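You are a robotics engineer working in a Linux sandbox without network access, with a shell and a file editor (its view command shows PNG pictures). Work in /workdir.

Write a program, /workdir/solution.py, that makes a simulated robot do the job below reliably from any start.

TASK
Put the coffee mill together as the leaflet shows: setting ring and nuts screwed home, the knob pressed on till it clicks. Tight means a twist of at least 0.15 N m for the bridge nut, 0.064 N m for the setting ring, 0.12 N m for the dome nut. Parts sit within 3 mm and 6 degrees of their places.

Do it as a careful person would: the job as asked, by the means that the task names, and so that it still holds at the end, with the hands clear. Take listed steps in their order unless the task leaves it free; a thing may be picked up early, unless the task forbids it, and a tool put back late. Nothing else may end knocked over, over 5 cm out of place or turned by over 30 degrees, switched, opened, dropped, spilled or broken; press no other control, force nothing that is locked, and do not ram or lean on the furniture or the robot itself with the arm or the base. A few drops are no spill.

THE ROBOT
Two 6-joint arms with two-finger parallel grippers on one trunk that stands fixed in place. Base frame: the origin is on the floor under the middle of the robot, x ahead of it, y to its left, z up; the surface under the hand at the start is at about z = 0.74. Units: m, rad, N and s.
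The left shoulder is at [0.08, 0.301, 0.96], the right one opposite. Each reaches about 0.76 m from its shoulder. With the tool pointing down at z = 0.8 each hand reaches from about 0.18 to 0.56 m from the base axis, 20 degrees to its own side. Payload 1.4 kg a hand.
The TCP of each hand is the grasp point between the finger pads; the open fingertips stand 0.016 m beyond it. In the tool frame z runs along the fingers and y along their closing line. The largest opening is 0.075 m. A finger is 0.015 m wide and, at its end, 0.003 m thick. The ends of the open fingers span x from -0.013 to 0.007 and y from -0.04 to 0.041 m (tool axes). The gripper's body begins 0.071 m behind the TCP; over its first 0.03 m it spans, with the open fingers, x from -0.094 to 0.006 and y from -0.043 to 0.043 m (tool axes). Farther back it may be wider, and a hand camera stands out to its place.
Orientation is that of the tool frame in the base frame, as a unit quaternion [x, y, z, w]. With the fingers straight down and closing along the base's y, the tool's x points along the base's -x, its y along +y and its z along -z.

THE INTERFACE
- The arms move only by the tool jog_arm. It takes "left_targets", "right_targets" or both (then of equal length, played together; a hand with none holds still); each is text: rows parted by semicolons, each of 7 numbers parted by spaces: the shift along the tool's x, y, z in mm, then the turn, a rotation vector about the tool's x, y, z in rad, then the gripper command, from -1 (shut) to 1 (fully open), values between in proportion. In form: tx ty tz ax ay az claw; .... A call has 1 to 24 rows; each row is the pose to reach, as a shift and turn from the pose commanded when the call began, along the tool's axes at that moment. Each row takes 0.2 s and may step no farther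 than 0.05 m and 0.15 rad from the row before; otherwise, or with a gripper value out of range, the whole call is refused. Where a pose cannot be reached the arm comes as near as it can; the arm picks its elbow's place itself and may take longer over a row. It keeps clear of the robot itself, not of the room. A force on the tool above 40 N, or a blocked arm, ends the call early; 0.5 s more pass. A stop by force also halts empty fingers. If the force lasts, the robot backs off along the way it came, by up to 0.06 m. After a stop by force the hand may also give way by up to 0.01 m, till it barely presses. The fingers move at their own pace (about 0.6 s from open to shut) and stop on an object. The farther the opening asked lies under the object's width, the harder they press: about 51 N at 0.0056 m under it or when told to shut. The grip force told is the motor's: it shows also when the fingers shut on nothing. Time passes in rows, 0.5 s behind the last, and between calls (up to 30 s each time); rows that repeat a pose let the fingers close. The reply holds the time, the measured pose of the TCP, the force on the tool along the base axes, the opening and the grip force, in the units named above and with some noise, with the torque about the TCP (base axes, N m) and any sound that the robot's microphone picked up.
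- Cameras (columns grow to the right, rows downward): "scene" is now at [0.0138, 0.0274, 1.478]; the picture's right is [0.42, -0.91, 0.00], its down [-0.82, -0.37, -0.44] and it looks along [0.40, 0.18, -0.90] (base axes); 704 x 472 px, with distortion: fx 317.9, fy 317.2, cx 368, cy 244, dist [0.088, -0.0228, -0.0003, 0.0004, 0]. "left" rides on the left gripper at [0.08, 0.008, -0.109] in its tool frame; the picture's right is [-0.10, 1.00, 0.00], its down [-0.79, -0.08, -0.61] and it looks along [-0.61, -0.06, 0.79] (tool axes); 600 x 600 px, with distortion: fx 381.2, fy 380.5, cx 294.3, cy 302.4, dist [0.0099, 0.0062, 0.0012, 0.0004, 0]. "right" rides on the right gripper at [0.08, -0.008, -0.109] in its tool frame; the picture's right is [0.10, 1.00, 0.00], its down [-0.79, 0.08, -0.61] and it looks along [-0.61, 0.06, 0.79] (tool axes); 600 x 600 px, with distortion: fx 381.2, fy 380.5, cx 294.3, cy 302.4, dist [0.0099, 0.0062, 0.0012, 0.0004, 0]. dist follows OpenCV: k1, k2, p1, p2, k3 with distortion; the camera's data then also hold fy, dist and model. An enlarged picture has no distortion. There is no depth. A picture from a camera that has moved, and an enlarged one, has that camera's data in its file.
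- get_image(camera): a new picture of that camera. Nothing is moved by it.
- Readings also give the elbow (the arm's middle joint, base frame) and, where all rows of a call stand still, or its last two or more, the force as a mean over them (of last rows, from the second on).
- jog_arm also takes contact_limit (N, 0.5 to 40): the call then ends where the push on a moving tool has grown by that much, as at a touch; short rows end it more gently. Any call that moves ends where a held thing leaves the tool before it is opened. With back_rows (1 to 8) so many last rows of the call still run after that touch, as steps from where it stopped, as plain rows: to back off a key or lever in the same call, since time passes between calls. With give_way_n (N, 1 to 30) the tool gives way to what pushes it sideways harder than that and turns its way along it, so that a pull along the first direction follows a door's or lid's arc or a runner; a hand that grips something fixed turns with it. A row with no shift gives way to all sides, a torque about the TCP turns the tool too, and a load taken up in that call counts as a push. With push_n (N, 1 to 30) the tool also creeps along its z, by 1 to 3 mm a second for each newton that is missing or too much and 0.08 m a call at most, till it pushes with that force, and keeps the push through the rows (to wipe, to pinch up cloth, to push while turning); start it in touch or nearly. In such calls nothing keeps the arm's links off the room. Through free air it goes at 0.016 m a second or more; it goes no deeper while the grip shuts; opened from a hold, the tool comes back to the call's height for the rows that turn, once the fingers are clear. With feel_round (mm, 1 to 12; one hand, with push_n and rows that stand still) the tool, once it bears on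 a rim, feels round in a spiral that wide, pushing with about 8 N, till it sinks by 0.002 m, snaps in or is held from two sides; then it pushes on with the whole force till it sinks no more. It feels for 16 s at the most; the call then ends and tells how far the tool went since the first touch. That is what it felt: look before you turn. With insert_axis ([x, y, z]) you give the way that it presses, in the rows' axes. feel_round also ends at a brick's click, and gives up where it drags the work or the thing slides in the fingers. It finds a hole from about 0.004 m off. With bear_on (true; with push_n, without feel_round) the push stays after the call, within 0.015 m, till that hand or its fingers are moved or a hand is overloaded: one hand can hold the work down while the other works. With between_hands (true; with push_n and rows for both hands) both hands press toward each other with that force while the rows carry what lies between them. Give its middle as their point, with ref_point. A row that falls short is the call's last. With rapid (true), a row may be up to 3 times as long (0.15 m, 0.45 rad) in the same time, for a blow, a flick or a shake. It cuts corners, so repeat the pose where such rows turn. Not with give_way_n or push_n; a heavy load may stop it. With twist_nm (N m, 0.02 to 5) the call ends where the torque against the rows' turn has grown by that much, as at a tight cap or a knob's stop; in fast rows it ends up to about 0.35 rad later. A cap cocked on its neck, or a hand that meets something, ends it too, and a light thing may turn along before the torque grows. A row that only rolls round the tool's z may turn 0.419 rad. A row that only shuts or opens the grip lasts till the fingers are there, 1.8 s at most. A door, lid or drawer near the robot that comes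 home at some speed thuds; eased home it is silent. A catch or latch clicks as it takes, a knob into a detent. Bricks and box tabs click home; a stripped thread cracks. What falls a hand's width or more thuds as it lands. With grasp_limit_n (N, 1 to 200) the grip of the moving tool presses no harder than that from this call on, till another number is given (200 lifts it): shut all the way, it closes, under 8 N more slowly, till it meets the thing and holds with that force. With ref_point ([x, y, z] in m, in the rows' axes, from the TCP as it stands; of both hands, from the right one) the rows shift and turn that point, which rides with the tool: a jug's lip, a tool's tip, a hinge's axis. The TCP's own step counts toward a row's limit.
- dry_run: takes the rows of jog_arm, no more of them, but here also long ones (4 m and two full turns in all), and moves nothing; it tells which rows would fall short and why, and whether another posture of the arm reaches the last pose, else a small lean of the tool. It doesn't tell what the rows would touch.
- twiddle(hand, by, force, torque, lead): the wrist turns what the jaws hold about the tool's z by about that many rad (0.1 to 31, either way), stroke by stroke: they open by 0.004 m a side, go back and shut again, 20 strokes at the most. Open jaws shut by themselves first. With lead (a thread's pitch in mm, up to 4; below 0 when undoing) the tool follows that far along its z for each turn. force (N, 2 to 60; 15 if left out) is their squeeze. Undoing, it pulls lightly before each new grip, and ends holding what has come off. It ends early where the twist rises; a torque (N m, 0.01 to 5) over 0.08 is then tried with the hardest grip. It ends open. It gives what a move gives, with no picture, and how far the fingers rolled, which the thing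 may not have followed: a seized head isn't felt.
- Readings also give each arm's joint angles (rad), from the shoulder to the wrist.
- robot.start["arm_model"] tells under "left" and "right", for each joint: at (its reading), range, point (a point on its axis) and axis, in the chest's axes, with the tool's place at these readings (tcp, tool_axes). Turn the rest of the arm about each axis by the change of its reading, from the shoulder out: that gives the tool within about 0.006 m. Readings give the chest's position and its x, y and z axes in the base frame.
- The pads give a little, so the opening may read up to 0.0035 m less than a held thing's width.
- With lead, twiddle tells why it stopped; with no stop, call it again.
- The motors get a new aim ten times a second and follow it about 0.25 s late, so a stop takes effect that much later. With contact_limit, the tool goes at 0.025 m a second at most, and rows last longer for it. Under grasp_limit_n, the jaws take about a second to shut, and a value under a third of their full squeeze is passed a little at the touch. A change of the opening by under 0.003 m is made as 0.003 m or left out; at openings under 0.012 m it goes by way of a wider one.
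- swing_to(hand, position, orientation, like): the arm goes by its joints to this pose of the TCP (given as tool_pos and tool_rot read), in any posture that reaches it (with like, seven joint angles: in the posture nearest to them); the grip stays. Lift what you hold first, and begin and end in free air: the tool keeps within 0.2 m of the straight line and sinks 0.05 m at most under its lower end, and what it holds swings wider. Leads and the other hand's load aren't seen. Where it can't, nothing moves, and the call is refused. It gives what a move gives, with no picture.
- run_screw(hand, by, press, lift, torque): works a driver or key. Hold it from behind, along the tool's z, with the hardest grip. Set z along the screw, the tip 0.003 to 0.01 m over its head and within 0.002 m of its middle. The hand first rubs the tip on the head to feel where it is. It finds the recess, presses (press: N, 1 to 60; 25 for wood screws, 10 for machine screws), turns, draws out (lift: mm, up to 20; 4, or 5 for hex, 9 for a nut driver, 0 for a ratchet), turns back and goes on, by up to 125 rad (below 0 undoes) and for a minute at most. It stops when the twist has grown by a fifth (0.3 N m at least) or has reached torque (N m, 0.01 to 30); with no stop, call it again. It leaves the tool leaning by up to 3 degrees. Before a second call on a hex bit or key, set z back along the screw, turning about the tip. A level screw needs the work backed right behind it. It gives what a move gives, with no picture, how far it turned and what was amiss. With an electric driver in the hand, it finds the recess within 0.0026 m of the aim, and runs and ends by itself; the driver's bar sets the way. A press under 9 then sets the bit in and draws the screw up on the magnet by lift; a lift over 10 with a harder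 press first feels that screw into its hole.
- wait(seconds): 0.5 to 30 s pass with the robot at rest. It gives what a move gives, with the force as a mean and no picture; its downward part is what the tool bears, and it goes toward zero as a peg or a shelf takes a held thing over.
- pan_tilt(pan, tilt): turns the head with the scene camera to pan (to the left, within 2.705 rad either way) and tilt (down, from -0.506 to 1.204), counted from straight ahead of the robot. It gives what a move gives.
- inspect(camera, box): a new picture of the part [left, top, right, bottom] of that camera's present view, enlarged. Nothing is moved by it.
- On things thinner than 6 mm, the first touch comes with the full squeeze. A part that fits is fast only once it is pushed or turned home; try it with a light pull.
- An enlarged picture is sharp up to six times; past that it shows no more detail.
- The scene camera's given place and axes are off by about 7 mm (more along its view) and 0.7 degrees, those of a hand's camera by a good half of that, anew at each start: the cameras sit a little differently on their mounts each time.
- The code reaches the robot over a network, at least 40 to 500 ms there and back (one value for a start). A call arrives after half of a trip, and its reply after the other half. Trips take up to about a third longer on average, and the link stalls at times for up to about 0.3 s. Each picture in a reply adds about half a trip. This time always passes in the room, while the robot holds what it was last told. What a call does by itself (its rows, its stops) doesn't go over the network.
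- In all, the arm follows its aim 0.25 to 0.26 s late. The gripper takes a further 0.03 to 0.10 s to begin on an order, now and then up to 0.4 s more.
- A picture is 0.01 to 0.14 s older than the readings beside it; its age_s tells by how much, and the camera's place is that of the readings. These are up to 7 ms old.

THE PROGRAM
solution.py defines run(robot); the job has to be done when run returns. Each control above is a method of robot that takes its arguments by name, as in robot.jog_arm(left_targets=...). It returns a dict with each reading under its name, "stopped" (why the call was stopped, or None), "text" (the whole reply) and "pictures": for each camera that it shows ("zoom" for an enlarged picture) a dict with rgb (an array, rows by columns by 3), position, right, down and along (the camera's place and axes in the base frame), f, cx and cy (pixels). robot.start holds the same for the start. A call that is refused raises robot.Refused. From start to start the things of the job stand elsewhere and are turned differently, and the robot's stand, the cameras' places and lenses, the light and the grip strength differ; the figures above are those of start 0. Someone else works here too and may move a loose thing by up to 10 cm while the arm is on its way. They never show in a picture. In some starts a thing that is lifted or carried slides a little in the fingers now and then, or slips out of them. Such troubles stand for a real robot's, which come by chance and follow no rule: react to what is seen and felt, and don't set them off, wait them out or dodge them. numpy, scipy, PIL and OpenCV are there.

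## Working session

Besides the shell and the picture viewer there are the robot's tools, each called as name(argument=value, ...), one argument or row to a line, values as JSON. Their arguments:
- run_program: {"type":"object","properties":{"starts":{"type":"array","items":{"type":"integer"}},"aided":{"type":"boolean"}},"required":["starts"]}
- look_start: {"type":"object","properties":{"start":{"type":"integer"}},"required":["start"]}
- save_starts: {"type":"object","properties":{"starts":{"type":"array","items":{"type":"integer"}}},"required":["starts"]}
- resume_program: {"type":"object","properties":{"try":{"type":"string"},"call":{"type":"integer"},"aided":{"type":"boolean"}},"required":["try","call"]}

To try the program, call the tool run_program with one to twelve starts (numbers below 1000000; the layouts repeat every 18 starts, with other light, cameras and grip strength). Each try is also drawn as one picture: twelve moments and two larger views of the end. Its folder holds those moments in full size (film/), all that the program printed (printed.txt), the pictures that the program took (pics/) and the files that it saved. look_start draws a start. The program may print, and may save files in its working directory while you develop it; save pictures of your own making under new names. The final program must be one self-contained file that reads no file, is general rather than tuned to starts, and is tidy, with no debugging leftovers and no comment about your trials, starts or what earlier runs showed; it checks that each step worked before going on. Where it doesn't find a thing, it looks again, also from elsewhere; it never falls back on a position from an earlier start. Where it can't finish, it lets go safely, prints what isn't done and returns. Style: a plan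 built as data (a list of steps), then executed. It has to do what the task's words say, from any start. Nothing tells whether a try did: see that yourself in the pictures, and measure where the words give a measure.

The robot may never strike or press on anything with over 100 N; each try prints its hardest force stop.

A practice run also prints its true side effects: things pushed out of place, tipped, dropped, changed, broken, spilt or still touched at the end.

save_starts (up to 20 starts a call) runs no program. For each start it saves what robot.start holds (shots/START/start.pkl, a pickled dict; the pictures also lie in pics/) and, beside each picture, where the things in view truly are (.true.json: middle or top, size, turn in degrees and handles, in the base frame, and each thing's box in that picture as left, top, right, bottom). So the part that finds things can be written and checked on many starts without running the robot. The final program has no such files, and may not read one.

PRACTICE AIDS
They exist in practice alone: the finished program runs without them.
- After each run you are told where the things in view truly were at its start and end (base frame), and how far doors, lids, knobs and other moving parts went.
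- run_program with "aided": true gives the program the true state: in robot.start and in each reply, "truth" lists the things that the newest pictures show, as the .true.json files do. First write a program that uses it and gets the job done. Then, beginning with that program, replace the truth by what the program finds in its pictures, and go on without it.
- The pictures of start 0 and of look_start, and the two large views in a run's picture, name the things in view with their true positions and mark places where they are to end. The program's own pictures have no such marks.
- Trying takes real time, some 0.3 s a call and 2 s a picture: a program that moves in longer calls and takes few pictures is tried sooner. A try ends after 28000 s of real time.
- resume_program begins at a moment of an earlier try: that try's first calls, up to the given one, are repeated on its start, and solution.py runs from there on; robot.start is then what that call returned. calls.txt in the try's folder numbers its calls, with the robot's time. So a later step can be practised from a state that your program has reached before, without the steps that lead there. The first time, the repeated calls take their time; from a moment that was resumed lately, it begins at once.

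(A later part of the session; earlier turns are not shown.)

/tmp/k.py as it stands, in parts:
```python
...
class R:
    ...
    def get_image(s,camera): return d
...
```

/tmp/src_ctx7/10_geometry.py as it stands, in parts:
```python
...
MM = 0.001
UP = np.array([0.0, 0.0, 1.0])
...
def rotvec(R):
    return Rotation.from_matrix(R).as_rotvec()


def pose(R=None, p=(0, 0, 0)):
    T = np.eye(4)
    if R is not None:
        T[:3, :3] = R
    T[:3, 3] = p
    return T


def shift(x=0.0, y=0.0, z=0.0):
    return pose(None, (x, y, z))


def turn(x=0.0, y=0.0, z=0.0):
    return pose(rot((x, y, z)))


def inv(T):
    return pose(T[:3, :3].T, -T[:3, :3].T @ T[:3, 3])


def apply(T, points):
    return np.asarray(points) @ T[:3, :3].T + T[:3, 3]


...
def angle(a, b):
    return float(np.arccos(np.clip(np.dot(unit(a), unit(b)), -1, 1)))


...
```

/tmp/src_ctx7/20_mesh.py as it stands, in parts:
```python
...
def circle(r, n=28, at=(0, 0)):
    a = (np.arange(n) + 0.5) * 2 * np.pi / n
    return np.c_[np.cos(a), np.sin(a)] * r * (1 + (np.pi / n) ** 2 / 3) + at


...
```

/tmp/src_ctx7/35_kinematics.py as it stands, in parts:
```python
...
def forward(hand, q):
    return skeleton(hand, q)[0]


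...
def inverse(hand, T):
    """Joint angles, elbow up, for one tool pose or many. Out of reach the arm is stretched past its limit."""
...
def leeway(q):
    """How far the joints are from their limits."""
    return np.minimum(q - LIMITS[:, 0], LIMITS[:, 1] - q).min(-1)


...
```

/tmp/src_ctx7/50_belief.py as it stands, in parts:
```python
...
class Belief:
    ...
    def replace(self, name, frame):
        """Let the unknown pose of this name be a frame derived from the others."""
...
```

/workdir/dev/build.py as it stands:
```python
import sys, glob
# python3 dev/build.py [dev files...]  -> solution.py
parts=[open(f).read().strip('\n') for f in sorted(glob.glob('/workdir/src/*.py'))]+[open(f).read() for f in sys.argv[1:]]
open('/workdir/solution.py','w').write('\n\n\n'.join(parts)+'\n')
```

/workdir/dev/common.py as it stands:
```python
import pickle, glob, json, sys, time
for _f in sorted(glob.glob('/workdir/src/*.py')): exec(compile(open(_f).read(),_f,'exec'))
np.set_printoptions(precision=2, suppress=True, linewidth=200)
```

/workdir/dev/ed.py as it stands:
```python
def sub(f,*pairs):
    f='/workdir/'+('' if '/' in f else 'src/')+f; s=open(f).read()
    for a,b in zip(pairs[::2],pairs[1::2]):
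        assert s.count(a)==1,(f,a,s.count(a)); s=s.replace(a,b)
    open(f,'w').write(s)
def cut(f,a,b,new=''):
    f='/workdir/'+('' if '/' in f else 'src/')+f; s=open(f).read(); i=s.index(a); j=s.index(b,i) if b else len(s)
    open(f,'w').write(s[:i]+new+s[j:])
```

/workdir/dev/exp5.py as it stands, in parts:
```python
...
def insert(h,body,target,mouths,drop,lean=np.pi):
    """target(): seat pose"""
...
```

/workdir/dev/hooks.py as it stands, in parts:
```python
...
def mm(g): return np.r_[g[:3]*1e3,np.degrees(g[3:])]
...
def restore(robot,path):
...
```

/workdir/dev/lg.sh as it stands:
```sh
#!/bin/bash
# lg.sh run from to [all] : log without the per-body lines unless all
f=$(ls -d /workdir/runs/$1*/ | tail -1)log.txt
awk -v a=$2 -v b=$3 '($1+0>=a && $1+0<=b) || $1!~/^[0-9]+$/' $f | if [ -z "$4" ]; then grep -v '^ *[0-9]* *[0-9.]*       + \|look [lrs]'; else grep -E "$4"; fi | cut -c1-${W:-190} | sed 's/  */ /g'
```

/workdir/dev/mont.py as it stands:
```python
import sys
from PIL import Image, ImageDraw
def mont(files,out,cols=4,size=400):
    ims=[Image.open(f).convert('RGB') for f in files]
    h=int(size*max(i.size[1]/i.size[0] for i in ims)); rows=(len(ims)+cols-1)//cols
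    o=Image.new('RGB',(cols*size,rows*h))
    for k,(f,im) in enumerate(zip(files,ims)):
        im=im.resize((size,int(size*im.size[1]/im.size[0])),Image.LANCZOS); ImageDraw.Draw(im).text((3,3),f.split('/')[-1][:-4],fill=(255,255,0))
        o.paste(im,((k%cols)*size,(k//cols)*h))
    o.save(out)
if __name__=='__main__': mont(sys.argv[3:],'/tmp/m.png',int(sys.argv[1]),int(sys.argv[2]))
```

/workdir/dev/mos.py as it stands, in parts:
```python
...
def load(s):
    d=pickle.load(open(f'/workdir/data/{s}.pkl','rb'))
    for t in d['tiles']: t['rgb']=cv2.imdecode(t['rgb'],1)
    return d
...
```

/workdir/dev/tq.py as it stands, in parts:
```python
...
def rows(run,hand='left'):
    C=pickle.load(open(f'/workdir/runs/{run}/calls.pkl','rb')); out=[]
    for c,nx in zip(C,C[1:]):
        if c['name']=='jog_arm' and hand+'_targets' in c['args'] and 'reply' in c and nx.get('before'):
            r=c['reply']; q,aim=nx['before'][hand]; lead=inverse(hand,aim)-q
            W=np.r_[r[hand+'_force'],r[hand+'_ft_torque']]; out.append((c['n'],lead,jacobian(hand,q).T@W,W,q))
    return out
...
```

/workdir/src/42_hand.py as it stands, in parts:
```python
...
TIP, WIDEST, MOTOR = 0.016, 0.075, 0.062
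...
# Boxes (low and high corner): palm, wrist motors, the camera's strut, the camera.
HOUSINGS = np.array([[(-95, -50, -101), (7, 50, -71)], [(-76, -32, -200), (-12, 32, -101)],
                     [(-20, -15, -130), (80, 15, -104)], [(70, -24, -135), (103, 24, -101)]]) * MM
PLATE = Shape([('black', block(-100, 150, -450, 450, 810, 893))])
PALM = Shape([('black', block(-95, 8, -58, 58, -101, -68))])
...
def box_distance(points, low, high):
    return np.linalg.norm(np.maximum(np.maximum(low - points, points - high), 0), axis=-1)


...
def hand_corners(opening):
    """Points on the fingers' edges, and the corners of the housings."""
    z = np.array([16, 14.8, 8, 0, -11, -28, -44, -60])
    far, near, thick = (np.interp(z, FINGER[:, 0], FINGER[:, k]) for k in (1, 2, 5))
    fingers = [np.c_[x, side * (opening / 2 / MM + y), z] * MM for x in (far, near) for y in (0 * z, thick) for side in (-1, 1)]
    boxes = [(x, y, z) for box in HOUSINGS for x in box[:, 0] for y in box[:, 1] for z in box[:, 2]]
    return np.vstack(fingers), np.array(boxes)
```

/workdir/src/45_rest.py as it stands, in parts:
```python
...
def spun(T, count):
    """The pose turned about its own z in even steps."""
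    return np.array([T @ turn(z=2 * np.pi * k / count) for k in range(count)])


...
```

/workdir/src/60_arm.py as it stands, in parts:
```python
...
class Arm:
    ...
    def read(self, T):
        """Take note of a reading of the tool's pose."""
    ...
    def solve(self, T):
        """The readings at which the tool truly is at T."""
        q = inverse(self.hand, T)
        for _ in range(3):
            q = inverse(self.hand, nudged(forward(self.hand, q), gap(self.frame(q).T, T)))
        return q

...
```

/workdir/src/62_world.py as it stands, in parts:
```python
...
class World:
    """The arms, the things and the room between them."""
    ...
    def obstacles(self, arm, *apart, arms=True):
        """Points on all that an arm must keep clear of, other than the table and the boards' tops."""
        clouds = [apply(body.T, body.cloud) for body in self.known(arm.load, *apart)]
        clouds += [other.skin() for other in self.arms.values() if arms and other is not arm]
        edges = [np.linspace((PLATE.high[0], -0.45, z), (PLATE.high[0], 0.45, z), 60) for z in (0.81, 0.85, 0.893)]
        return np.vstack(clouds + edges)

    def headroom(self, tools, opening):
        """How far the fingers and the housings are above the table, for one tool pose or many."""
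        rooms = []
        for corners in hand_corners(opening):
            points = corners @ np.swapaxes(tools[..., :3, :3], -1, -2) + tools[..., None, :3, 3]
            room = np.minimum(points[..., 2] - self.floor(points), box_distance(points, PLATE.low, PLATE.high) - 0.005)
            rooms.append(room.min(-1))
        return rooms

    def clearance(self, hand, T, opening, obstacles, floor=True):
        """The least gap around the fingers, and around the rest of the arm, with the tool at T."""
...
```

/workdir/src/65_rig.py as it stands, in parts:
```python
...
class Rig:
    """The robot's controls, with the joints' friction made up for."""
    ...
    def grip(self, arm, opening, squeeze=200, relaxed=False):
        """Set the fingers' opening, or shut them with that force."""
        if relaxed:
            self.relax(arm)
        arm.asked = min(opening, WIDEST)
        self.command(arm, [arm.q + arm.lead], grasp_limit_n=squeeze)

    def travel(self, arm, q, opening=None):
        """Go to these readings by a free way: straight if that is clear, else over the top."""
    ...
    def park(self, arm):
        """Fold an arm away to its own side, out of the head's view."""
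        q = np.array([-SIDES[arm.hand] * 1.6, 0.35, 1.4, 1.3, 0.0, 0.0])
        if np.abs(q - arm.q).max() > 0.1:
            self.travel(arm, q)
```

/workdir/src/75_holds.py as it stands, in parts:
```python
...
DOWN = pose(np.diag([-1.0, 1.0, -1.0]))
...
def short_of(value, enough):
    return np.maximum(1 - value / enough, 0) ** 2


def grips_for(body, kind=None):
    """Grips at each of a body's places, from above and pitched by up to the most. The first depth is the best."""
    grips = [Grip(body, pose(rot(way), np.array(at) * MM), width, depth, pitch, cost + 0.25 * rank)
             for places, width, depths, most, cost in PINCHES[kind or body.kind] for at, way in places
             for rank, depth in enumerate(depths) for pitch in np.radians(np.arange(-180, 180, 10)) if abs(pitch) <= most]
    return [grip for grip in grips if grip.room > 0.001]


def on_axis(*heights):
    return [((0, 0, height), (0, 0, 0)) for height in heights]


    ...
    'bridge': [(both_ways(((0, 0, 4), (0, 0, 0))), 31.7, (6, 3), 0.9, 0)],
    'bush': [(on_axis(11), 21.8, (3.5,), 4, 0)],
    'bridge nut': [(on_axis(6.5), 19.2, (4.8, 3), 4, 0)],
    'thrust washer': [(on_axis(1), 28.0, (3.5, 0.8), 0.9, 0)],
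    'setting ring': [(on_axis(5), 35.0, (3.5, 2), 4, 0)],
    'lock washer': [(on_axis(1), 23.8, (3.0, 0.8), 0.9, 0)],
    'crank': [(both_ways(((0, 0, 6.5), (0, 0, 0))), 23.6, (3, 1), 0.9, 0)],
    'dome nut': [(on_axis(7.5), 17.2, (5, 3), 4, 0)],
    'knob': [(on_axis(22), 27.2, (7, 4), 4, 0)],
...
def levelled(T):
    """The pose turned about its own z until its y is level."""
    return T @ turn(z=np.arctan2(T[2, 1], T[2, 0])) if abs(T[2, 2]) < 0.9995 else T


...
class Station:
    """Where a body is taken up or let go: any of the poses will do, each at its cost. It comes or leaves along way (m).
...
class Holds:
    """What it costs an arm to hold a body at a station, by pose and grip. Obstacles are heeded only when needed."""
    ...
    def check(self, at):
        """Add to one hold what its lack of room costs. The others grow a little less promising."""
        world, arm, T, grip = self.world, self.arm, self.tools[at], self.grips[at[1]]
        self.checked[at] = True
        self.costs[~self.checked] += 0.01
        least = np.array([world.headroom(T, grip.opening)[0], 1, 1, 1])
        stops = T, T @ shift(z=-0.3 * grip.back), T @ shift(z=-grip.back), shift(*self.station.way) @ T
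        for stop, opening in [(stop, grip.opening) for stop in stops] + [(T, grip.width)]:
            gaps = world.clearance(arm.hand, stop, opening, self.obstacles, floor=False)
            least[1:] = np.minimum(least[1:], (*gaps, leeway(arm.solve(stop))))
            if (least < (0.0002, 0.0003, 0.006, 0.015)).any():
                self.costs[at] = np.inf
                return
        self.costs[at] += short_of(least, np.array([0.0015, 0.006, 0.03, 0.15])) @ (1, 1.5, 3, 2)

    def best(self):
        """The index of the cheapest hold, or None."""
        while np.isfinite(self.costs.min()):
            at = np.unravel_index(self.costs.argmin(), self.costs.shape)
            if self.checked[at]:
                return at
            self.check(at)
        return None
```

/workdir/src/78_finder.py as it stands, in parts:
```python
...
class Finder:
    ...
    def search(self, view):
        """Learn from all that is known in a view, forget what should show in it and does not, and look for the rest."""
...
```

run_program(
  starts=[122,134],
  aided=true,
)

```text
start 122: the program ran to its end; ended at 96 s after 66 calls; force stops 0; side effects: none; picture: runs/033_start122/film.png
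truly, at the start (base frame, m): mill case middle [0.307, 0.142, 0.804], turned -108.0 degrees; grounds drawer middle [0.404, 0.56, 0.77], turned 150.0 degrees; ring burr middle [0.45, 0.431, 0.759], turned -123.0 degrees; burr spindle middle [0.344, 0.369, 0.802], turned -119.0 degrees; mill funnel middle [0.271, 0.476, 0.768], turned -90.0 degrees; bearing bridge middle [0.289, 0.338, 0.763], turned -90.0 degrees; spindle bush middle [0.475, -0.077, 0.757], turned -106.0 degrees; thrust washer middle [0.454, -0.152, 0.76], turned -106.0 degrees; lock washer middle [0.39, -0.054, 0.76], turned -106.0 degrees; mill crank middle [0.359, -0.167, 0.772], turned -106.0 degrees; bridge nut middle [0.228, 0.398, 0.755], turned -27.0 degrees; setting ring middle [0.413, -0.2, 0.754], turned 130.0 degrees; dome nut middle [0.263, -0.094, 0.758], turned 11.0 degrees; crank knob middle [0.318, -0.106, 0.762], turned 146.0 degrees; crank parts board middle [0.361, -0.141, 0.752], turned -106.0 degrees; burr parts board middle [0.355, 0.4, 0.749], turned -90.0 degrees
truly, at the end (base frame, m): mill case middle [0.349, 0.135, 0.804], turned 120.0 degrees; burr spindle middle [0.344, 0.369, 0.802], turned -119.0 degrees; bearing bridge middle [0.289, 0.338, 0.763], turned -90.0 degrees; spindle bush middle [0.475, -0.077, 0.757], turned -106.0 degrees; thrust washer middle [0.454, -0.152, 0.76], turned -106.0 degrees; lock washer middle [0.39, -0.054, 0.76], turned -106.0 degrees; mill crank middle [0.359, -0.167, 0.772], turned -106.0 degrees; bridge nut middle [0.228, 0.398, 0.755], turned -27.0 degrees; setting ring middle [0.413, -0.2, 0.754], turned 130.0 degrees; dome nut middle [0.263, -0.094, 0.758], turned 11.0 degrees; crank knob middle [0.318, -0.106, 0.762], turned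 146.0 degrees; crank parts board middle [0.361, -0.141, 0.752], turned -106.0 degrees; mill leaflet middle [0.685, 0.101, 0.873], turned -88.0 degrees; burr parts board middle [0.355, 0.4, 0.749], turned -90.0 degrees
66 ALL DONE; troubles 0
66 cpu 18 t 95.5

start 134: the program ran to its end; ended at 69 s after 63 calls; force stops 0; side effects: none; picture: runs/033_start134/film.png
truly, at the start (base frame, m): mill case middle [0.344, 0.054, 0.804], turned -13.0 degrees; grounds drawer middle [0.403, 0.461, 0.769], turned 161.0 degrees; ring burr middle [0.533, 0.214, 0.749], turned 178.0 degrees; burr spindle middle [0.359, 0.292, 0.758], turned -136.0 degrees; mill funnel middle [0.245, 0.392, 0.768], turned 34.0 degrees; bearing bridge middle [0.293, 0.242, 0.763], turned -91.0 degrees; spindle bush middle [0.504, -0.169, 0.757], turned 170.0 degrees; thrust washer middle [0.447, -0.236, 0.76], turned -90.0 degrees; lock washer middle [0.359, -0.158, 0.76], turned -90.0 degrees; mill crank middle [0.359, -0.275, 0.772], turned -90.0 degrees; bridge nut middle [0.243, 0.176, 0.755], turned -36.0 degrees; bridge nut middle [0.426, 0.196, 0.755], turned 107.0 degrees; setting ring middle [0.526, -0.227, 0.744], turned -28.0 degrees; dome nut middle [0.286, -0.433, 0.749], turned 172.0 degrees; crank knob middle [0.422, -0.306, 0.763], turned 56.0 degrees; burr parts board middle [0.361, 0.303, 0.749], turned -91.0 degrees
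truly, at the end (base frame, m): mill case middle [0.335, 0.074, 0.804], turned 105.0 degrees; ring burr middle [0.533, 0.214, 0.749], turned 178.0 degrees; burr spindle middle [0.359, 0.292, 0.758], turned -136.0 degrees; bearing bridge middle [0.293, 0.242, 0.763], turned -91.0 degrees; spindle bush middle [0.504, -0.169, 0.757], turned 170.0 degrees; thrust washer middle [0.447, -0.236, 0.76], turned -90.0 degrees; lock washer middle [0.359, -0.158, 0.76], turned -90.0 degrees; mill crank middle [0.359, -0.275, 0.772], turned -90.0 degrees; bridge nut middle [0.243, 0.176, 0.755], turned -36.0 degrees; bridge nut middle [0.426, 0.196, 0.755], turned 107.0 degrees; setting ring middle [0.526, -0.227, 0.744], turned -28.0 degrees; dome nut middle [0.286, -0.433, 0.749], turned 172.0 degrees; crank knob middle [0.422, -0.306, 0.763], turned 56.0 degrees; crank parts board middle [0.355, -0.25, 0.752], turned -90.0 degrees; burr parts board middle [0.361, 0.303, 0.749], turned -91.0 degrees; mill leaflet middle [0.679, -0.059, 0.873], turned -91.0 degrees
63 ALL DONE; troubles 0
63 cpu 15 t 68.8
```

```bash
cd /workdir; for s in 122 134; do W=150 dev/lg.sh 033_start$s 0 200 'TROUB|took|ROUTE|SITES|stopped|LIFT|SLIDE' | head -14; echo; done; cat /tmp/mk1.txt; cp runs/032_start122/ck/$(ls runs/032_start122/ck | sort -n | head -1) cks/L14.pkl; ls runs/032_start125/ck runs/032_start122/ck
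```

```text
 43 62.6 SITES [0.31 0.14] -108 20.1 best [0.35 0.14] 120 -1.0 97 2.3s
 43 62.6 ROUTE case left lean 10 direct [-0.38 0.51 1.81 0.99 0.01 -0.06] 0.1s
 54 78.2 took case 0.0114 58.2 [-0. 0. -0.1 0. -0.4 -0. ]
 56 80.0 LIFTED case [ 0.3 0.2 0.3 -0.2 -0.1 -0. ] Mz 0.01 F [ 0.6 0.7 -7.8] lead [ -1. -19. -21. 26. -4. -4.] open 0.0114 58.4
 66 95.5 SITES [0.35 0.14] 120 -1.0 best [0.35 0.14] 120 -1.0 97 3.0s

 41 42.4 SITES [0.34 0.06] -13 13.1 best [0.33 0.08] 105 2.1 97 1.8s
 41 42.4 ROUTE case left lean 0 direct [-0.88 0.44 1.87 0.83 0. 0.92] 0.1s
 52 53.9 took case 0.0116 57.7 [-0.5 0. 0.3 -0. -0.3 -0. ]
 54 55.5 LIFTED case [-1.5 -0.2 0.3 -0. -0.8 -0.1] Mz 0.02 F [ 0.7 0.3 -8.8] lead [ -1. -30. -9. 9. 4. 3.] open 0.0116 57.4
 63 68.8 SITES [0.33 0.08] 105 2.0 best [0.33 0.08] 105 2.0 97 2.1s

L5 | case L0 >0e1.8 @0.34,0.10,90 c1.9 | drawer L0 >0e1.6 | burr L1 >0e1.9 | spindl L0 >0e1.7 | funnel L17 >31e1.8 | bridge L1 >0e1.6 | bush froml:0/None fromr:0/None tol:138/0.7 tor:63/2.1 spots24 **NOWAY** | nut1 L0 >0e1.7 stroke4.1 | nut2 froml:148/None fromr:4/None tol:276/0.0 tor:237/0.1 spots24 **NOWAY** | thrust R19 >20e1.2 | settin R20 >20e1.1 **the setting ring cannot be held from the side** | lock L21 >20e1.8 | crank R20 >20e1.0 | dome froml:34/None fromr:192/None tol:279/0.0 tor:128/0.9 spots24 **NOWAY** | knob R46 >30e1.4 85s
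L0 | case L0 >0e1.6 @0.34,0.17,105 c-0.1 | drawer L10 >10e1.9 | burr L11 >30e2.4 L0 >0e1.9 | spindl L0 >0e1.8 | funnel L30 >31e1.8 | bridge L0 >0e1.9 | bush L20 >20e1.8 | nut1 L10 >10e1.7 stroke4.1 | nut2 L2 >0e1.6 stroke4.0 | thrust L20 >20e1.8 | settin L20 >20e1.8 **the setting ring cannot be held from the side** | lock L1 >0e1.8 | crank L10 >10e1.9 | dome froml:265/None fromr:274/None tol:287/0.0 tor:66/3.7 spots24 **NOWAY** | knob R37 >40e2.3 L10 >10e1.5 121s
L4 | case L0 >0e1.7 @0.34,0.13,105 c-0.5 | drawer L7 >0e1.2 L10 >10e1.7 | burr L1 >0e1.8 | spindl L0 >0e1.6 | funnel L31 >31e1.7 | bridge L0 >0e1.7 | bush R25 >20e2.5 L40 >40e1.6 L3 >10e1.7 | nut1 L0 >0e1.7 stroke4.1 | nut2 froml:107/None fromr:14/None tol:285/0.0 tor:190/0.5 spots24 **NOWAY** | thrust R30 >30e1.2 | settin L10 >10e1.5 **the setting ring cannot be held from the side** | lock L1 >0e1.6 | crank L20 >20e2.0 | dome L20 >20e1.6 stroke4.1 | knob R48 >30e1.1 107s
L7 | case L0 >0e1.0 L0 >0e1.6 @0.33,0.04,105 c7.7 | drawer L0 >0e1.5 L10 >10e1.6 | burr L10 >10e1.4 | spindl L0 >0e1.6 | funnel L29 >31e1.8 | bridge L10 >10e1.6 | bush R10 >10e1.5 | nut1 L20 >40e2.5 L0 >0e1.9 stroke4.1 | nut2 L1 >0e1.4 stroke4.1 | thrust R10 >10e1.4 | settin R10 >10e1.4 **the setting ring cannot be held from the side** | lock R8 >10e1.4 | crank R0 >0e1.1 | dome R13 >10e1.3 stroke4.1 | knob R3 >6e2.1 R44 >30e1.5 105s
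runs/032_start122/ck:
115.pkl
30.pkl

runs/032_start125/ck:
28.pkl
63.pkl
```

```bash
cd /workdir && cp runs/032_start125/ck/28.pkl cks/L17.pkl && sed -i 's/+ \[(T, grip.width)\]/+ [(T, grip.width + 0.003)]/' src/75_holds.py && cat > dev/why.py <<'E'
# why.py LAYOUT name : why grips fail
import os,sys
CK=os.path.abspath(f'cks/L{sys.argv[1]}.pkl' if sys.argv[1].isdigit() else sys.argv[1]); os.chdir('/tmp')
exec(open('/workdir/dev/common.py').read()); exec(compile(open('/workdir/dev/hooks.py').read(),'hooks','exec'))
class R: start=pickle.load(open('/workdir/shots/0/start.pkl','rb'))
w,rig,eyes,k0=restore(R,CK); body=w[sys.argv[2]]; g=grips_for(body); print(body.name,apply(body.T,body.shape.centre).round(3)*1e3,body.T[:3,2])
st=Station(spun(levelled(body.T),24) if body.shape.turned else [body.T]); rows=[]
for arm in w.arms.values():
    ob=w.obstacles(arm,body,arms=False); h=Holds(w,arm,st,g,ob)
    for at in zip(*np.nonzero(np.isfinite(h.costs))):
        T,gr=h.tools[at],g[at[1]]; stops=T,T@shift(z=-.3*gr.back),T@shift(z=-gr.back),shift(*st.way)@T
        v=np.array([(*w.clearance(arm.hand,s,gr.opening,ob,floor=False),leeway(arm.solve(s))) for s in stops]); l=np.r_[w.headroom(T,gr.opening)[0],v.min(0)]
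        rows.append((((l-(.0002,.0003,.006,.015))/(1,1,3,20)).min(),arm.hand,round(np.degrees(angle(T[:3,2],-UP))),(l*1e3).round(1),v.argmin(0),arm.solve(T)))
for r in sorted(rows,key=lambda r:-r[0])[:5]: print(*r[1:])
E
python3 dev/why.py 0 'dome nut'; python3 dev/why.py 5 'dome nut';  python3 dev/why.py 5 'bridge nut 2'; python3 dev/why.py 4 'bridge nut 2'; python3 dev/why.py 5 bush; cat > /tmp/a.py <<'E'
import json,glob
for s in range(18):
    th={}
    for f in glob.glob(f'/workdir/shots/{s}/pics/*.true.json'):
        d=json.load(open(f)); d=d if isinstance(d,list) else d.get('things',d)
        for t in d: th[(t['name'],tuple(t.get('centre') or t.get('middle') or ()))]=t
    print(s,[(k[0],k[1],t.get('tilt')) for k,t in th.items() if k[1] and (k[1][0]<.215 or k[1][0]>.56) and 'leaflet' not in k[0] and .73<k[1][2]<.82])
E
python3 /tmp/a.py | cut -c1-250
```

```text
dome nut [190. -53. 749.] [-0.15 -0.01  0.99]
left 11 [ -1.1  37.7  -5.  714.4] [3 0 2] [-1.02  0.77  1.68  0.71  0.17 -1.14]
left 21 [ -3.3   7.   -5.  585.9] [0 0 2] [-0.96  0.87  1.56  0.83  0.31 -1.05]
left 9 [ -2.5  15.2  -5.  715.8] [2 0 2] [-1.17  0.63  1.86  0.53 -0.16 -1.29]
left 21 [ -1.4  10.8  -5.  585.9] [0 0 2] [-0.96  0.87  1.56  0.84  0.31 -1.05]
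left 7 [-3.2  2.7 -5.  70.4] [3 0 3] [-1.09  0.52  2.11  0.32  0.01 -1.99]
dome nut [ 229. -275.  748.] [ 0.03 -0.06  1.  ]
right 21 [ -3.1  30.7  17.  607.6] [1 0 0] [ 0.14  0.6   2.19  0.72 -0.   -0.06]
right 22 [ -3.2  31.3  19.4 607.2] [1 0 0] [ 0.05  0.6   2.19  0.72 -0.06  0.09]
right 12 [ -0.9  48.5  -4.7 433.3] [0 0 0] [ 0.05  0.44  2.37  0.54 -0.04  0.12]
right 8 [-2.6 45.  -5.  87.2] [2 0 0] [0.07 0.12 2.71 0.16 0.04 0.41]
right 9 [ 1.2 54.5 -5.  85.4] [2 0 0] [0.09 0.13 2.71 0.13 0.   0.17]
bridge nut 2 [234. 328. 745.] [ 0.03 -0.04  1.  ]
left 12 [ -1.4  -0.   -2.4 434.3] [0 0 0] [ 0.02  0.46  2.37  0.51 -0.08  0.29]
left 12 [ -2.6   3.5  -0.6 444.8] [0 0 0] [ 0.1   0.46  2.36  0.52 -0.05  0.1 ]
left 11 [ -2.6  10.1  -2.6 437.6] [0 0 0] [ 0.18  0.45  2.36  0.51 -0.02 -0.08]
left 12 [ -3.1  -0.8  -2.7 431.9] [0 0 0] [ 0.03  0.46  2.37  0.5  -0.08  0.29]
left 8 [-0.4  7.  -5.  91.6] [0 0 0] [0.09 0.16 2.71 0.11 0.01 0.37]
bridge nut 2 [198. 290. 745.] [ 0.03 -0.02  1.  ]
left 2 [ -0.6  15.2  -5.  130.4] [0 0 0] [-0.13  0.23  2.67  0.33 -0.02  0.18]
left 12 [ -2.7   4.4  -5.  295.7] [1 0 0] [-0.16  0.4   2.5   0.5  -0.04  0.15]
left 2 [  1.2  17.8  -5.  132.3] [0 0 0] [-0.13  0.22  2.67  0.34 -0.02  0.18]
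left 12 [ -1.    4.4  -5.  298.2] [1 0 0] [-0.16  0.39  2.5   0.51 -0.04  0.15]
left 22 [ -3.3  -2.6  -5.  464.2] [2 0 0] [-0.17  0.56  2.34  0.68 -0.06  0.13]
bush [ 575. -125.  746.] [-0. -0. -1.]
0 [('dome nut', (0.192, -0.048, 0.748), 0)]
1 [('bridge nut', (0.188, 0.456, 0.745), 0)]
2 [('ring burr', (0.577, 0.438, 0.755), 17)]
3 [('bridge nut', (0.212, 0.175, 0.745), 180)]
4 [('bridge nut', (0.197, 0.289, 0.745), 0), ('crank knob', (0.574, -0.139, 0.752), 76)]
5 [('spindle bush', (0.586, -0.122, 0.748), 180), ('crank knob', (0.603, -0.19, 0.753), 83)]
6 [('crank knob', (0.597, -0.157, 0.752), 76)]
7 []
8 []
9 [('ring burr', (0.582, 0.335, 0.759), 0), ('spindle bush', (0.637, -0.31, 0.748), 0), ('setting ring', (0.65, -0.201, 0.744), 0)]
10 [('ring burr', (0.596, 0.35, 0.759), 0), ('spindle bush', (0.591, -0.093, 0.757), 0), ('thrust washer', (0.562, -0.147, 0.76), 0)]
11 [('spindle bush', (0.57, 0.037, 0.757), 0), ('setting ring', (0.563, -0.129, 0.754), 0)]
12 [('ring burr', (0.628, 0.291, 0.749), 0), ('mill funnel', (0.585, 0.151, 0.765), 18), ('spindle bush', (0.605, -0.172, 0.757), 0), ('thrust washer', (0.572, -0.263, 0.76), 0)]
13 [('grounds drawer', (0.618, 0.539, 0.771), 8), ('ring burr', (0.641, 0.35, 0.759), 0), ('spindle bush', (0.644, -0.04, 0.757), 0), ('thrust washer', (0.597, -0.136, 0.76), 0), ('bridge nut', (0.575, 0.245, 0.75), 45), ('setting ring', (0.646, -0.2
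14 []
15 [('spindle bush', (0.575, 0.041, 0.748), 0), ('setting ring', (0.569, -0.009, 0.751), 24)]
16 []
17 []
```

```bash
cd /workdir && cat > dev/exp20.py <<'E'
def run(robot):
    import re
    w=World(robot.start); rig=Rig(robot,w); arm=w.arms['left']; rig.park(w.arms['right'])
    rig.travel(arm,inverse('left',shift(.33,0.02,.98)@DOWN)); out=open('dry.txt','w')
    def test(T):
        rows=[shift(.33,0.02,.98)@pose(T[:3,:3]),pose(T[:3,:3],(.33,T[1,3],T[2,3]))]+[pose(T[:3,:3],(x,T[1,3],T[2,3])) for x in xs]
        text=';'.join(' '.join(f'{v:.5f}' for v in (*s[:3,3]/MM,*rotvec(s[:3,:3]),OP)) for s in [inv(arm.aim)@R for R in rows])
        try: return robot.dry_run(left_targets=text)['text']
        except robot.Refused as e: return 'REFUSED '+str(e)
    for OP in (1,-.2):
      rig.grip(arm,(OP+1)/2*WIDEST)
      for yaw,lean in((0,0),(-90,0),(-170,0),(-90,10),(-90,20),(-45,0),(-135,0)):
        for z in (.757,.80,.85,.90) if lean==0 and yaw in(0,-90) else (.757,):
            T=shift(0,0.02,z)@turn(y=np.radians(lean))@turn(z=np.radians(yaw))@DOWN
            xs=np.arange(.31,.095,-.01); t=test(T); m=re.search(r'[Rr]ows? (\d+)',t)
            if m and int(m.group(1))>2:
                xs=xs[int(m.group(1))-3]+np.arange(.01,-.0005,-.001); t=test(T); m=re.search(r'[Rr]ows? (\d+)',t)
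            mine=[x for x in np.arange(.1,.31,.001) if min(w.headroom(pose(T[:3,:3],(x,.02,z)),arm.opening)[1],1)>-.0049]
            print(OP,yaw,lean,z,m and xs[max(int(m.group(1))-3,0)].round(3),'mine',round(mine[0],3),t[:150].replace('\n',' '),file=out,flush=True)
    for y in (0.02,):
        rig.travel(arm,inverse('left',shift(.36,y,.93)@turn(y=.3)@turn(z=-2.4)@DOWN)); robot.get_image(camera='left')
E
python3 dev/build.py dev/exp20.py
```

```text
(no output)
```

run_program(
  starts=[13],
  aided=true,
)

```text
start 13: the program crashed; ended at 26 s after 49 calls; force stops 0; side effects: none; picture: runs/034_start13/film.png
truly, at the start (base frame, m): mill case middle [0.473, 0.107, 0.804], turned -105.0 degrees; grounds drawer middle [0.618, 0.539, 0.771], turned -13.0 degrees; ring burr middle [0.641, 0.35, 0.759], turned 17.0 degrees; burr spindle middle [0.314, 0.22, 0.746], turned 116.0 degrees; mill funnel middle [0.418, 0.511, 0.768], turned -30.0 degrees; bearing bridge middle [0.463, 0.336, 0.763], turned -92.0 degrees; spindle bush middle [0.644, -0.04, 0.757], turned 179.0 degrees; thrust washer middle [0.597, -0.136, 0.76], turned -90.0 degrees; lock washer middle [0.509, -0.058, 0.76], turned -90.0 degrees; mill crank middle [0.509, -0.175, 0.772], turned -90.0 degrees; bridge nut middle [0.404, 0.417, 0.755], turned -4.0 degrees; bridge nut middle [0.575, 0.245, 0.75], turned 14.0 degrees; setting ring middle [0.646, -0.23, 0.754], turned 169.0 degrees; dome nut middle [0.589, -0.306, 0.749], turned 0.0 degrees; crank knob middle [0.402, -0.157, 0.762], turned -116.0 degrees; burr parts board middle [0.532, 0.395, 0.749], turned -92.0 degrees
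truly, at the end (base frame, m): mill case middle [0.473, 0.107, 0.804], turned -105.0 degrees; grounds drawer middle [0.618, 0.539, 0.771], turned -13.0 degrees; ring burr middle [0.641, 0.35, 0.759], turned 17.0 degrees; burr spindle middle [0.314, 0.22, 0.746], turned 116.0 degrees; mill funnel middle [0.418, 0.511, 0.768], turned -30.0 degrees; bearing bridge middle [0.463, 0.336, 0.763], turned -92.0 degrees; thrust washer middle [0.597, -0.136, 0.76], turned -90.0 degrees; lock washer middle [0.509, -0.058, 0.76], turned -90.0 degrees; mill crank middle [0.509, -0.175, 0.772], turned -90.0 degrees; bridge nut middle [0.404, 0.417, 0.755], turned -4.0 degrees; bridge nut middle [0.575, 0.245, 0.75], turned 14.0 degrees; setting ring middle [0.646, -0.23, 0.754], turned 169.0 degrees; dome nut middle [0.589, -0.306, 0.749], turned 0.0 degrees; crank knob middle [0.402, -0.157, 0.762], turned -116.0 degrees; crank parts board middle [0.505, -0.15, 0.752], turned -90.0 degrees
Traceback (most recent call last):
  File "solution.py", line 2772, in run
    rig.travel(arm,inverse('left',shift(.36,y,.93)@turn(y=.3)@turn(z=-2.4)@DOWN)); robot.get_image(camera='left')
    ~~~~~~~~~~^^^^^^^^^^^^^^^^^^^^^^^^^^^^^^^^^^^^^^^^^^^^^^^^^^^^^^^^^^^^^^^^^^^
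  File "solution.py", line 1277, in travel
    raise Trouble(f'the {hand} arm was stopped on its way')
<run_path>.Trouble: the left arm was stopped on its way
```

```bash
cd /workdir && cut -c1-175 runs/034*/dry.txt; ls runs/034*/pics
```

```text
1 0 0 0.757 0.167 mine 0.254 left hand would fall short: row 6, 7, 8, 9, 10, 11, 12, 13 (row 6: the arm would meet the robot's body; short by 0.004 m and 0.0 rad; no clear pos
1 0 0 0.8 0.167 mine 0.158 left hand would fall short: row 6, 7, 8, 9, 10, 11, 12, 13 (row 6: the arm would meet the robot's body; short by 0.004 m and 0.0 rad; no clear postu
1 0 0 0.85 0.167 mine 0.1 left hand would fall short: row 6, 7, 8, 9, 10, 11, 12, 13 (row 6: the arm would meet the robot's body; short by 0.004 m and 0.0 rad; no clear postur
1 0 0 0.9 None mine 0.1 every row is in reach
1 -90 0 0.757 0.224 mine 0.201 left hand would fall short: row 9, 10, 11, 12, 13 (row 9: the arm would meet the robot's body; short by 0.003 m and 0.0 rad; no clear posture re
1 -90 0 0.8 0.224 mine 0.201 left hand would fall short: row 9, 10, 11, 12, 13 (row 9: the arm would meet the robot's body; short by 0.004 m and 0.0 rad; no clear posture reac
1 -90 0 0.85 0.207 mine 0.1 left hand would fall short: row 6, 7, 8, 9, 10, 11, 12, 13 (row 6: the arm would meet the robot's body; short by 0.003 m and 0.0 rad; no clear post
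1 -90 0 0.9 None mine 0.1 every row is in reach
1 -170 0 0.757 0.31 mine 0.253 left hand would fall short: row 1, 8, 9, 10, 11, 12, 13, 14, 15, 16, 17, 18, 19, 20, 21, 22, 23, 24 (row 1: joint 4 at its end (1 is at the shou
1 -90 10 0.757 0.31 mine 0.188 left hand would fall short: row 1, 13, 14, 15, 16, 17, 18, 19, 20, 21, 22, 23, 24 (row 1: joint 4 at its end (1 is at the shoulder); short by 0.
1 -90 20 0.757 0.31 mine 0.173 left hand would fall short: row 1, 2, 14, 15, 16, 17, 18, 19, 20, 21, 22, 23, 24 (row 1: joint 4 at its end (1 is at the shoulder); short by 0.0
1 -45 0 0.757 0.209 mine 0.24 left hand would fall short: row 4, 5, 6, 7, 8, 9, 10, 11, 12, 13 (row 4: the arm would meet the robot's body; short by 0.003 m and 0.0 rad; no cl
1 -135 0 0.757 0.31 mine 0.253 left hand would fall short: row 1, 7, 8, 9, 10, 11, 12, 13, 14, 15, 16, 17, 18, 19, 20, 21, 22, 23, 24 (row 1: joint 4 at its end (1 is at the s
-0.2 0 0 0.757 0.167 mine 0.254 left hand would fall short: row 6, 7, 8, 9, 10, 11, 12, 13 (row 6: the arm would meet the robot's body; short by 0.004 m and 0.0 rad; no clear 
-0.2 0 0 0.8 0.167 mine 0.158 left hand would fall short: row 6, 7, 8, 9, 10, 11, 12, 13 (row 6: the arm would meet the robot's body; short by 0.004 m and 0.0 rad; no clear po
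-0.2 0 0 0.85 0.167 mine 0.1 left hand would fall short: row 6, 7, 8, 9, 10, 11, 12, 13 (row 6: the arm would meet the robot's body; short by 0.004 m and 0.0 rad; no clear pos
-0.2 0 0 0.9 None mine 0.1 every row is in reach
-0.2 -90 0 0.757 0.204 mine 0.201 left hand would fall short: row 9, 10, 11, 12, 13 (row 9: the arm would meet the robot's body; short by 0.003 m and 0.0 rad; no clear posture
-0.2 -90 0 0.8 0.201 mine 0.201 left hand would fall short: row 12, 13 (row 12: the arm would meet the robot's body; short by 0.005 m and 0.0 rad; no clear posture reaches the
-0.2 -90 0 0.85 0.183 mine 0.1 left hand would fall short: row 10, 11, 12, 13 (row 10: the arm would meet the robot's body; short by 0.003 m and 0.0 rad; no clear posture reac
-0.2 -90 0 0.9 None mine 0.1 every row is in reach
-0.2 -170 0 0.757 0.31 mine 0.253 left hand would fall short: row 1, 8, 9, 10, 11, 12, 13, 14, 15, 16, 17, 18, 19, 20, 21, 22, 23, 24 (row 1: joint 4 at its end (1 is at the s
-0.2 -90 10 0.757 0.31 mine 0.188 left hand would fall short: row 1, 15, 16, 17, 18, 19, 20, 21, 22, 23, 24 (row 1: joint 4 at its end (1 is at the shoulder); short by 0.005 m
-0.2 -90 20 0.757 0.31 mine 0.173 left hand would fall short: row 1, 2, 16, 17, 18, 19, 20, 21, 22, 23, 24 (row 1: joint 4 at its end (1 is at the shoulder); short by 0.004 m 
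-0.2 -45 0 0.757 0.194 mine 0.24 left hand would fall short: row 9, 10, 11, 12, 13 (row 9: the arm would meet the robot's body; short by 0.003 m and 0.0 rad; no clear posture 
-0.2 -135 0 0.757 0.31 mine 0.253 left hand would fall short: row 1, 9, 10, 11, 12, 13, 14, 15, 16, 17, 18, 19, 20, 21, 22, 23, 24 (row 1: joint 4 at its end (1 is at the shou
000_left.json
000_left.png
000_right.json
000_right.png
000_scene.json
000_scene.png
```

```bash
cd /workdir && ls runs/031_start130/pics | sed -n '1,6p' | tr '\n' ' '; cat > /tmp/a.py <<'E'
import sys; sys.path.insert(0,'dev'); from common import *
import pickle,os
# find wide hand views that look toward the plate
out=[]
for f in sorted(glob.glob('runs/03[123]*/snap/*.pkl')):
    s=pickle.load(open(f,'rb'))
    if s['camera']=='scene': continue
    T=s['T']; p=apply(inv(T),np.array([(.15,y,.865) for y in np.linspace(-.3,.3,13)])); px=p[:,:2]/p[:,2:]*381+300
    ok=(p[:,2]>0)&(np.abs(px-300)<230).all(1)
    if ok.sum()>1:
        L=open(f.split('snap')[0]+'log.txt').read()
        if any(l.split()[0]==str(s['n']) and 'f381' in l or l.split()[0]==str(s['n']) and ' f3' in l for l in L.splitlines() if 'look' in l): out.append((T[0,2],f,T))
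out.sort(key=lambda o:o[0]); print(len(out))
for k,(a,f,T) in enumerate(out[:1]+out[len(out)//3:][:1]):
    im=cv2.imread(f.replace('snap','ov').replace('pkl','jpg')); print(f,T[:3,3])
    for z,c in((.81,(255,0,0)),(.865,(0,255,255)),(.893,(0,0,255))):
        p=apply(inv(T),np.array([(.15,y,z) for y in np.linspace(-.45,.45,90)])); p=p[p[:,2]>.02]
        for x in p[:,:2]/p[:,2:]*381+300: cv2.circle(im,tuple(np.int32(np.clip(x,-999,9999))),1,c,-1)
    cv2.imwrite(f'/tmp/p{k}.jpg',im)
E
python3 /tmp/a.py; python3 dev/mont.py 2 600 /tmp/p0.jpg /tmp/p1.jpg
```

```text
000_left.json 000_left.png 000_right.json 000_right.png 000_scene.json 000_scene.png 36
runs/031_start127/snap/0032.pkl [0.52 0.06 0.9 ]
runs/031_start127/snap/1746.pkl [0.31 0.08 0.87]
```

View /tmp/m.png

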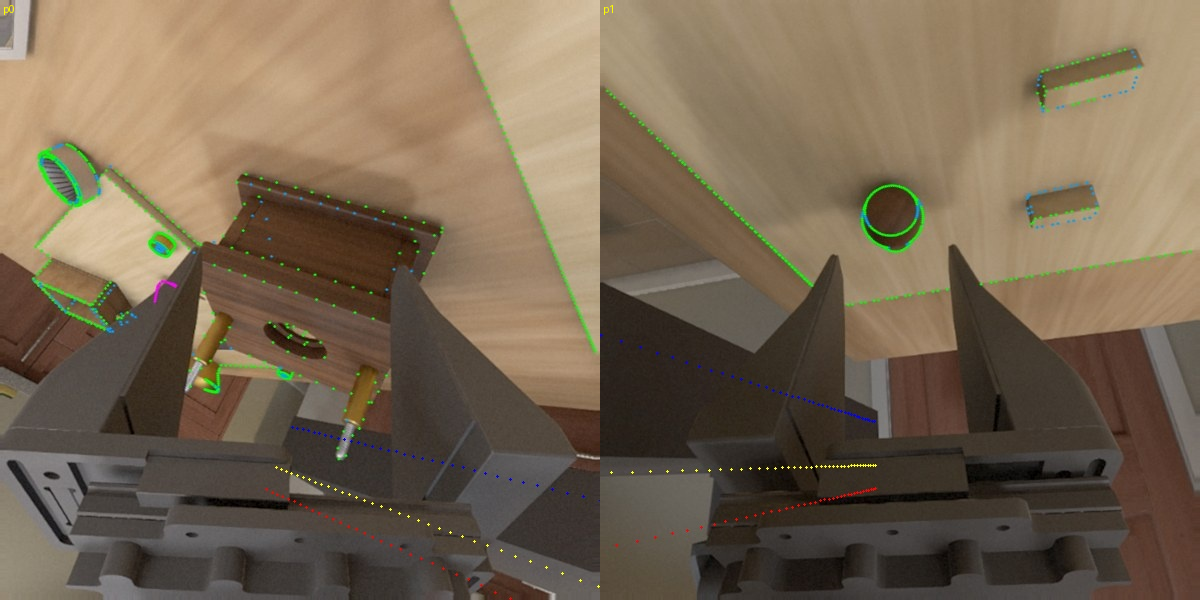

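```bash
cd /workdir && cat > /tmp/e.py <<'E'
exec(open('/workdir/dev/ed.py').read())
sub('42_hand.py','-450, 450, 810, 893)','-450, 450, 803, 866)','[(-95, -50, -101), (7, 50, -71)]','[(-95, -45, -101), (7, 45, -71)]')
open('/workdir/src/42_hand.py','a').write('''

def off_plate(T, opening):
    """How far the gripper is from the robot's own plate. The robot stops where its readings say 10 mm."""
    fingers, boxes = hand_corners(opening)
    return box_distance(apply(T, np.vstack([fingers, boxes[:16]])), PLATE.low, PLATE.high).min()
''')
sub('62_world.py','(0.81, 0.85, 0.893)','(0.81, 0.84, 0.866)','PLATE.low, PLATE.high) - 0.005)','PLATE.low, PLATE.high) - 0.002)')
cut('75_holds.py','        least = np.array([world.headroom','    def best(','''        least = np.array([world.headroom(T, grip.opening)[0], 1, 1, 1, 1])
        stops = T, T @ shift(z=-0.3 * grip.back), T @ shift(z=-grip.back), shift(*self.station.way) @ T
        for stop, opening in [(stop, grip.opening) for stop in stops] + [(T, grip.width + 0.003)]:
            q, gaps = arm.solve(stop), world.clearance(arm.hand, stop, opening, self.obstacles, floor=False)
            least[1:] = np.minimum(least[1:], (*gaps, leeway(q), off_plate(forward(arm.hand, q), opening)))
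            if (least < (0.0002, 0.0003, 0.006, 0.015, 0.013)).any():
                self.costs[at] = np.inf
                return
        self.costs[at] += short_of(least, np.array([0.0015, 0.006, 0.03, 0.15, 0.03])) @ (1, 1.5, 3, 2, 6)

''')
sub('75_holds.py',"[(on_axis(11), 21.8, (3.5,), 4, 0)]","[(on_axis(11), 21.8, (3.5, 1.5, -0.5), 4, 0)]",
"19.2, (4.8, 3), 4, 0)]","19.2, (4.8, 3, 1, -1), 4, 0)]","35.0, (3.5, 2), 4","35.0, (3.5, 2, 0), 4","17.2, (5, 3), 4","17.2, (5, 3, 1, -1), 4")
sub('dev/why.py',"leeway(arm.solve(s))) for","leeway(arm.solve(s)),off_plate(forward(arm.hand,arm.solve(s)),gr.opening)) for","(.0002,.0003,.006,.015))/(1,1,3,20)","(.0002,.0003,.006,.015,.013))/(1,1,3,20,3)","[:5]","[:3]")
E
python3 /tmp/e.py; python3 dev/why.py 0 'dome nut'; python3 dev/why.py 5 'dome nut';  python3 dev/why.py 5 'bridge nut 2'; python3 dev/why.py 4 'bridge nut 2'; python3 dev/why.py 5 bush;  python3 dev/why.py 1 'bridge nut 2'
```

```text
dome nut [190. -53. 749.] [-0.15 -0.01  0.99]
left 15 [  0.1  12.8   7.1 153.8  15.1] [1 0 3 3] [-1.    0.51  2.18  0.21  0.19 -1.9 ]
left 15 [  0.1  18.3   8.2 317.   22.9] [0 0 2 3] [-1.15  1.01  1.21  1.11 -0.   -0.5 ]
right 15 [  0.1  18.3   8.2 344.3  16.8] [0 0 0 3] [ 0.77  0.38  2.46  0.21 -0.25  1.48]
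dome nut [ 229. -275.  748.] [ 0.03 -0.06  1.  ]
right 12 [  3.   56.1  14.8 438.9  82.2] [0 0 0 3] [ 0.05  0.42  2.36  0.55 -0.04  0.11]
right 12 [  1.1  52.3  12.8 436.1  82.1] [0 0 0 3] [ 0.05  0.43  2.36  0.54 -0.04  0.12]
right 22 [  0.6  31.3  36.1 614.7  82. ] [1 0 0 3] [ 0.04  0.59  2.19  0.74 -0.06  0.09]
bridge nut 2 [234. 328. 745.] [ 0.03 -0.04  1.  ]
left 12 [  2.5   1.7  13.9 439.7  82.9] [0 0 0 3] [ 0.02  0.44  2.36  0.53 -0.08  0.28]
left 11 [  1.3  11.3  14.1 443.   80.7] [0 0 0 3] [ 0.18  0.44  2.36  0.53 -0.02 -0.08]
left 12 [  1.3   5.1  14.7 450.3  86.9] [0 0 0 3] [ 0.1   0.45  2.35  0.54 -0.05  0.1 ]
bridge nut 2 [198. 290. 745.] [ 0.03 -0.02  1.  ]
left 11 [  2.4  33.7   8.4 300.9  37.1] [0 0 0 3] [ 0.02  0.37  2.5   0.53  0.01 -0.18]
left 12 [  2.5  23.5   7.8 310.5  40.4] [0 0 0 3] [-0.07  0.38  2.49  0.54 -0.02 -0.02]
left 11 [  0.5  32.7   6.5 298.   37. ] [0 0 0 3] [ 0.02  0.38  2.5   0.52  0.01 -0.18]
bush [ 575. -125.  746.] [-0. -0. -1.]
right 10 [  2.8  14.5  29.2 172.6 313.8] [0 0 0 2] [ 0.46  1.22  0.83  1.02  0.2  -1.89]
right 10 [  2.8  12.7  20.4 118.9 384.8] [0 0 3 3] [ 0.19  1.32  0.62  1.15 -0.15  1.78]
right 20 [  2.2  12.   12.4 257.2 385.2] [0 0 3 3] [ 0.13  1.3   0.73  1.05 -0.33  1.73]
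bridge nut 2 [194. 454. 745.] [ 0. -0.  1.]
left 20 [  5.4  25.   20.7 621.7  38.9] [0 0 0 3] [ 0.58  0.61  2.18  0.72 -0.16  0.56]
left 20 [  3.5  21.5  18.5 645.1  38.6] [0 0 2 3] [ 0.67  0.65  2.11  0.77 -0.11  0.39]
left 20 [  3.5  23.6  18.7 618.5  39. ] [0 0 0 3] [ 0.58  0.62  2.18  0.71 -0.16  0.56]
```

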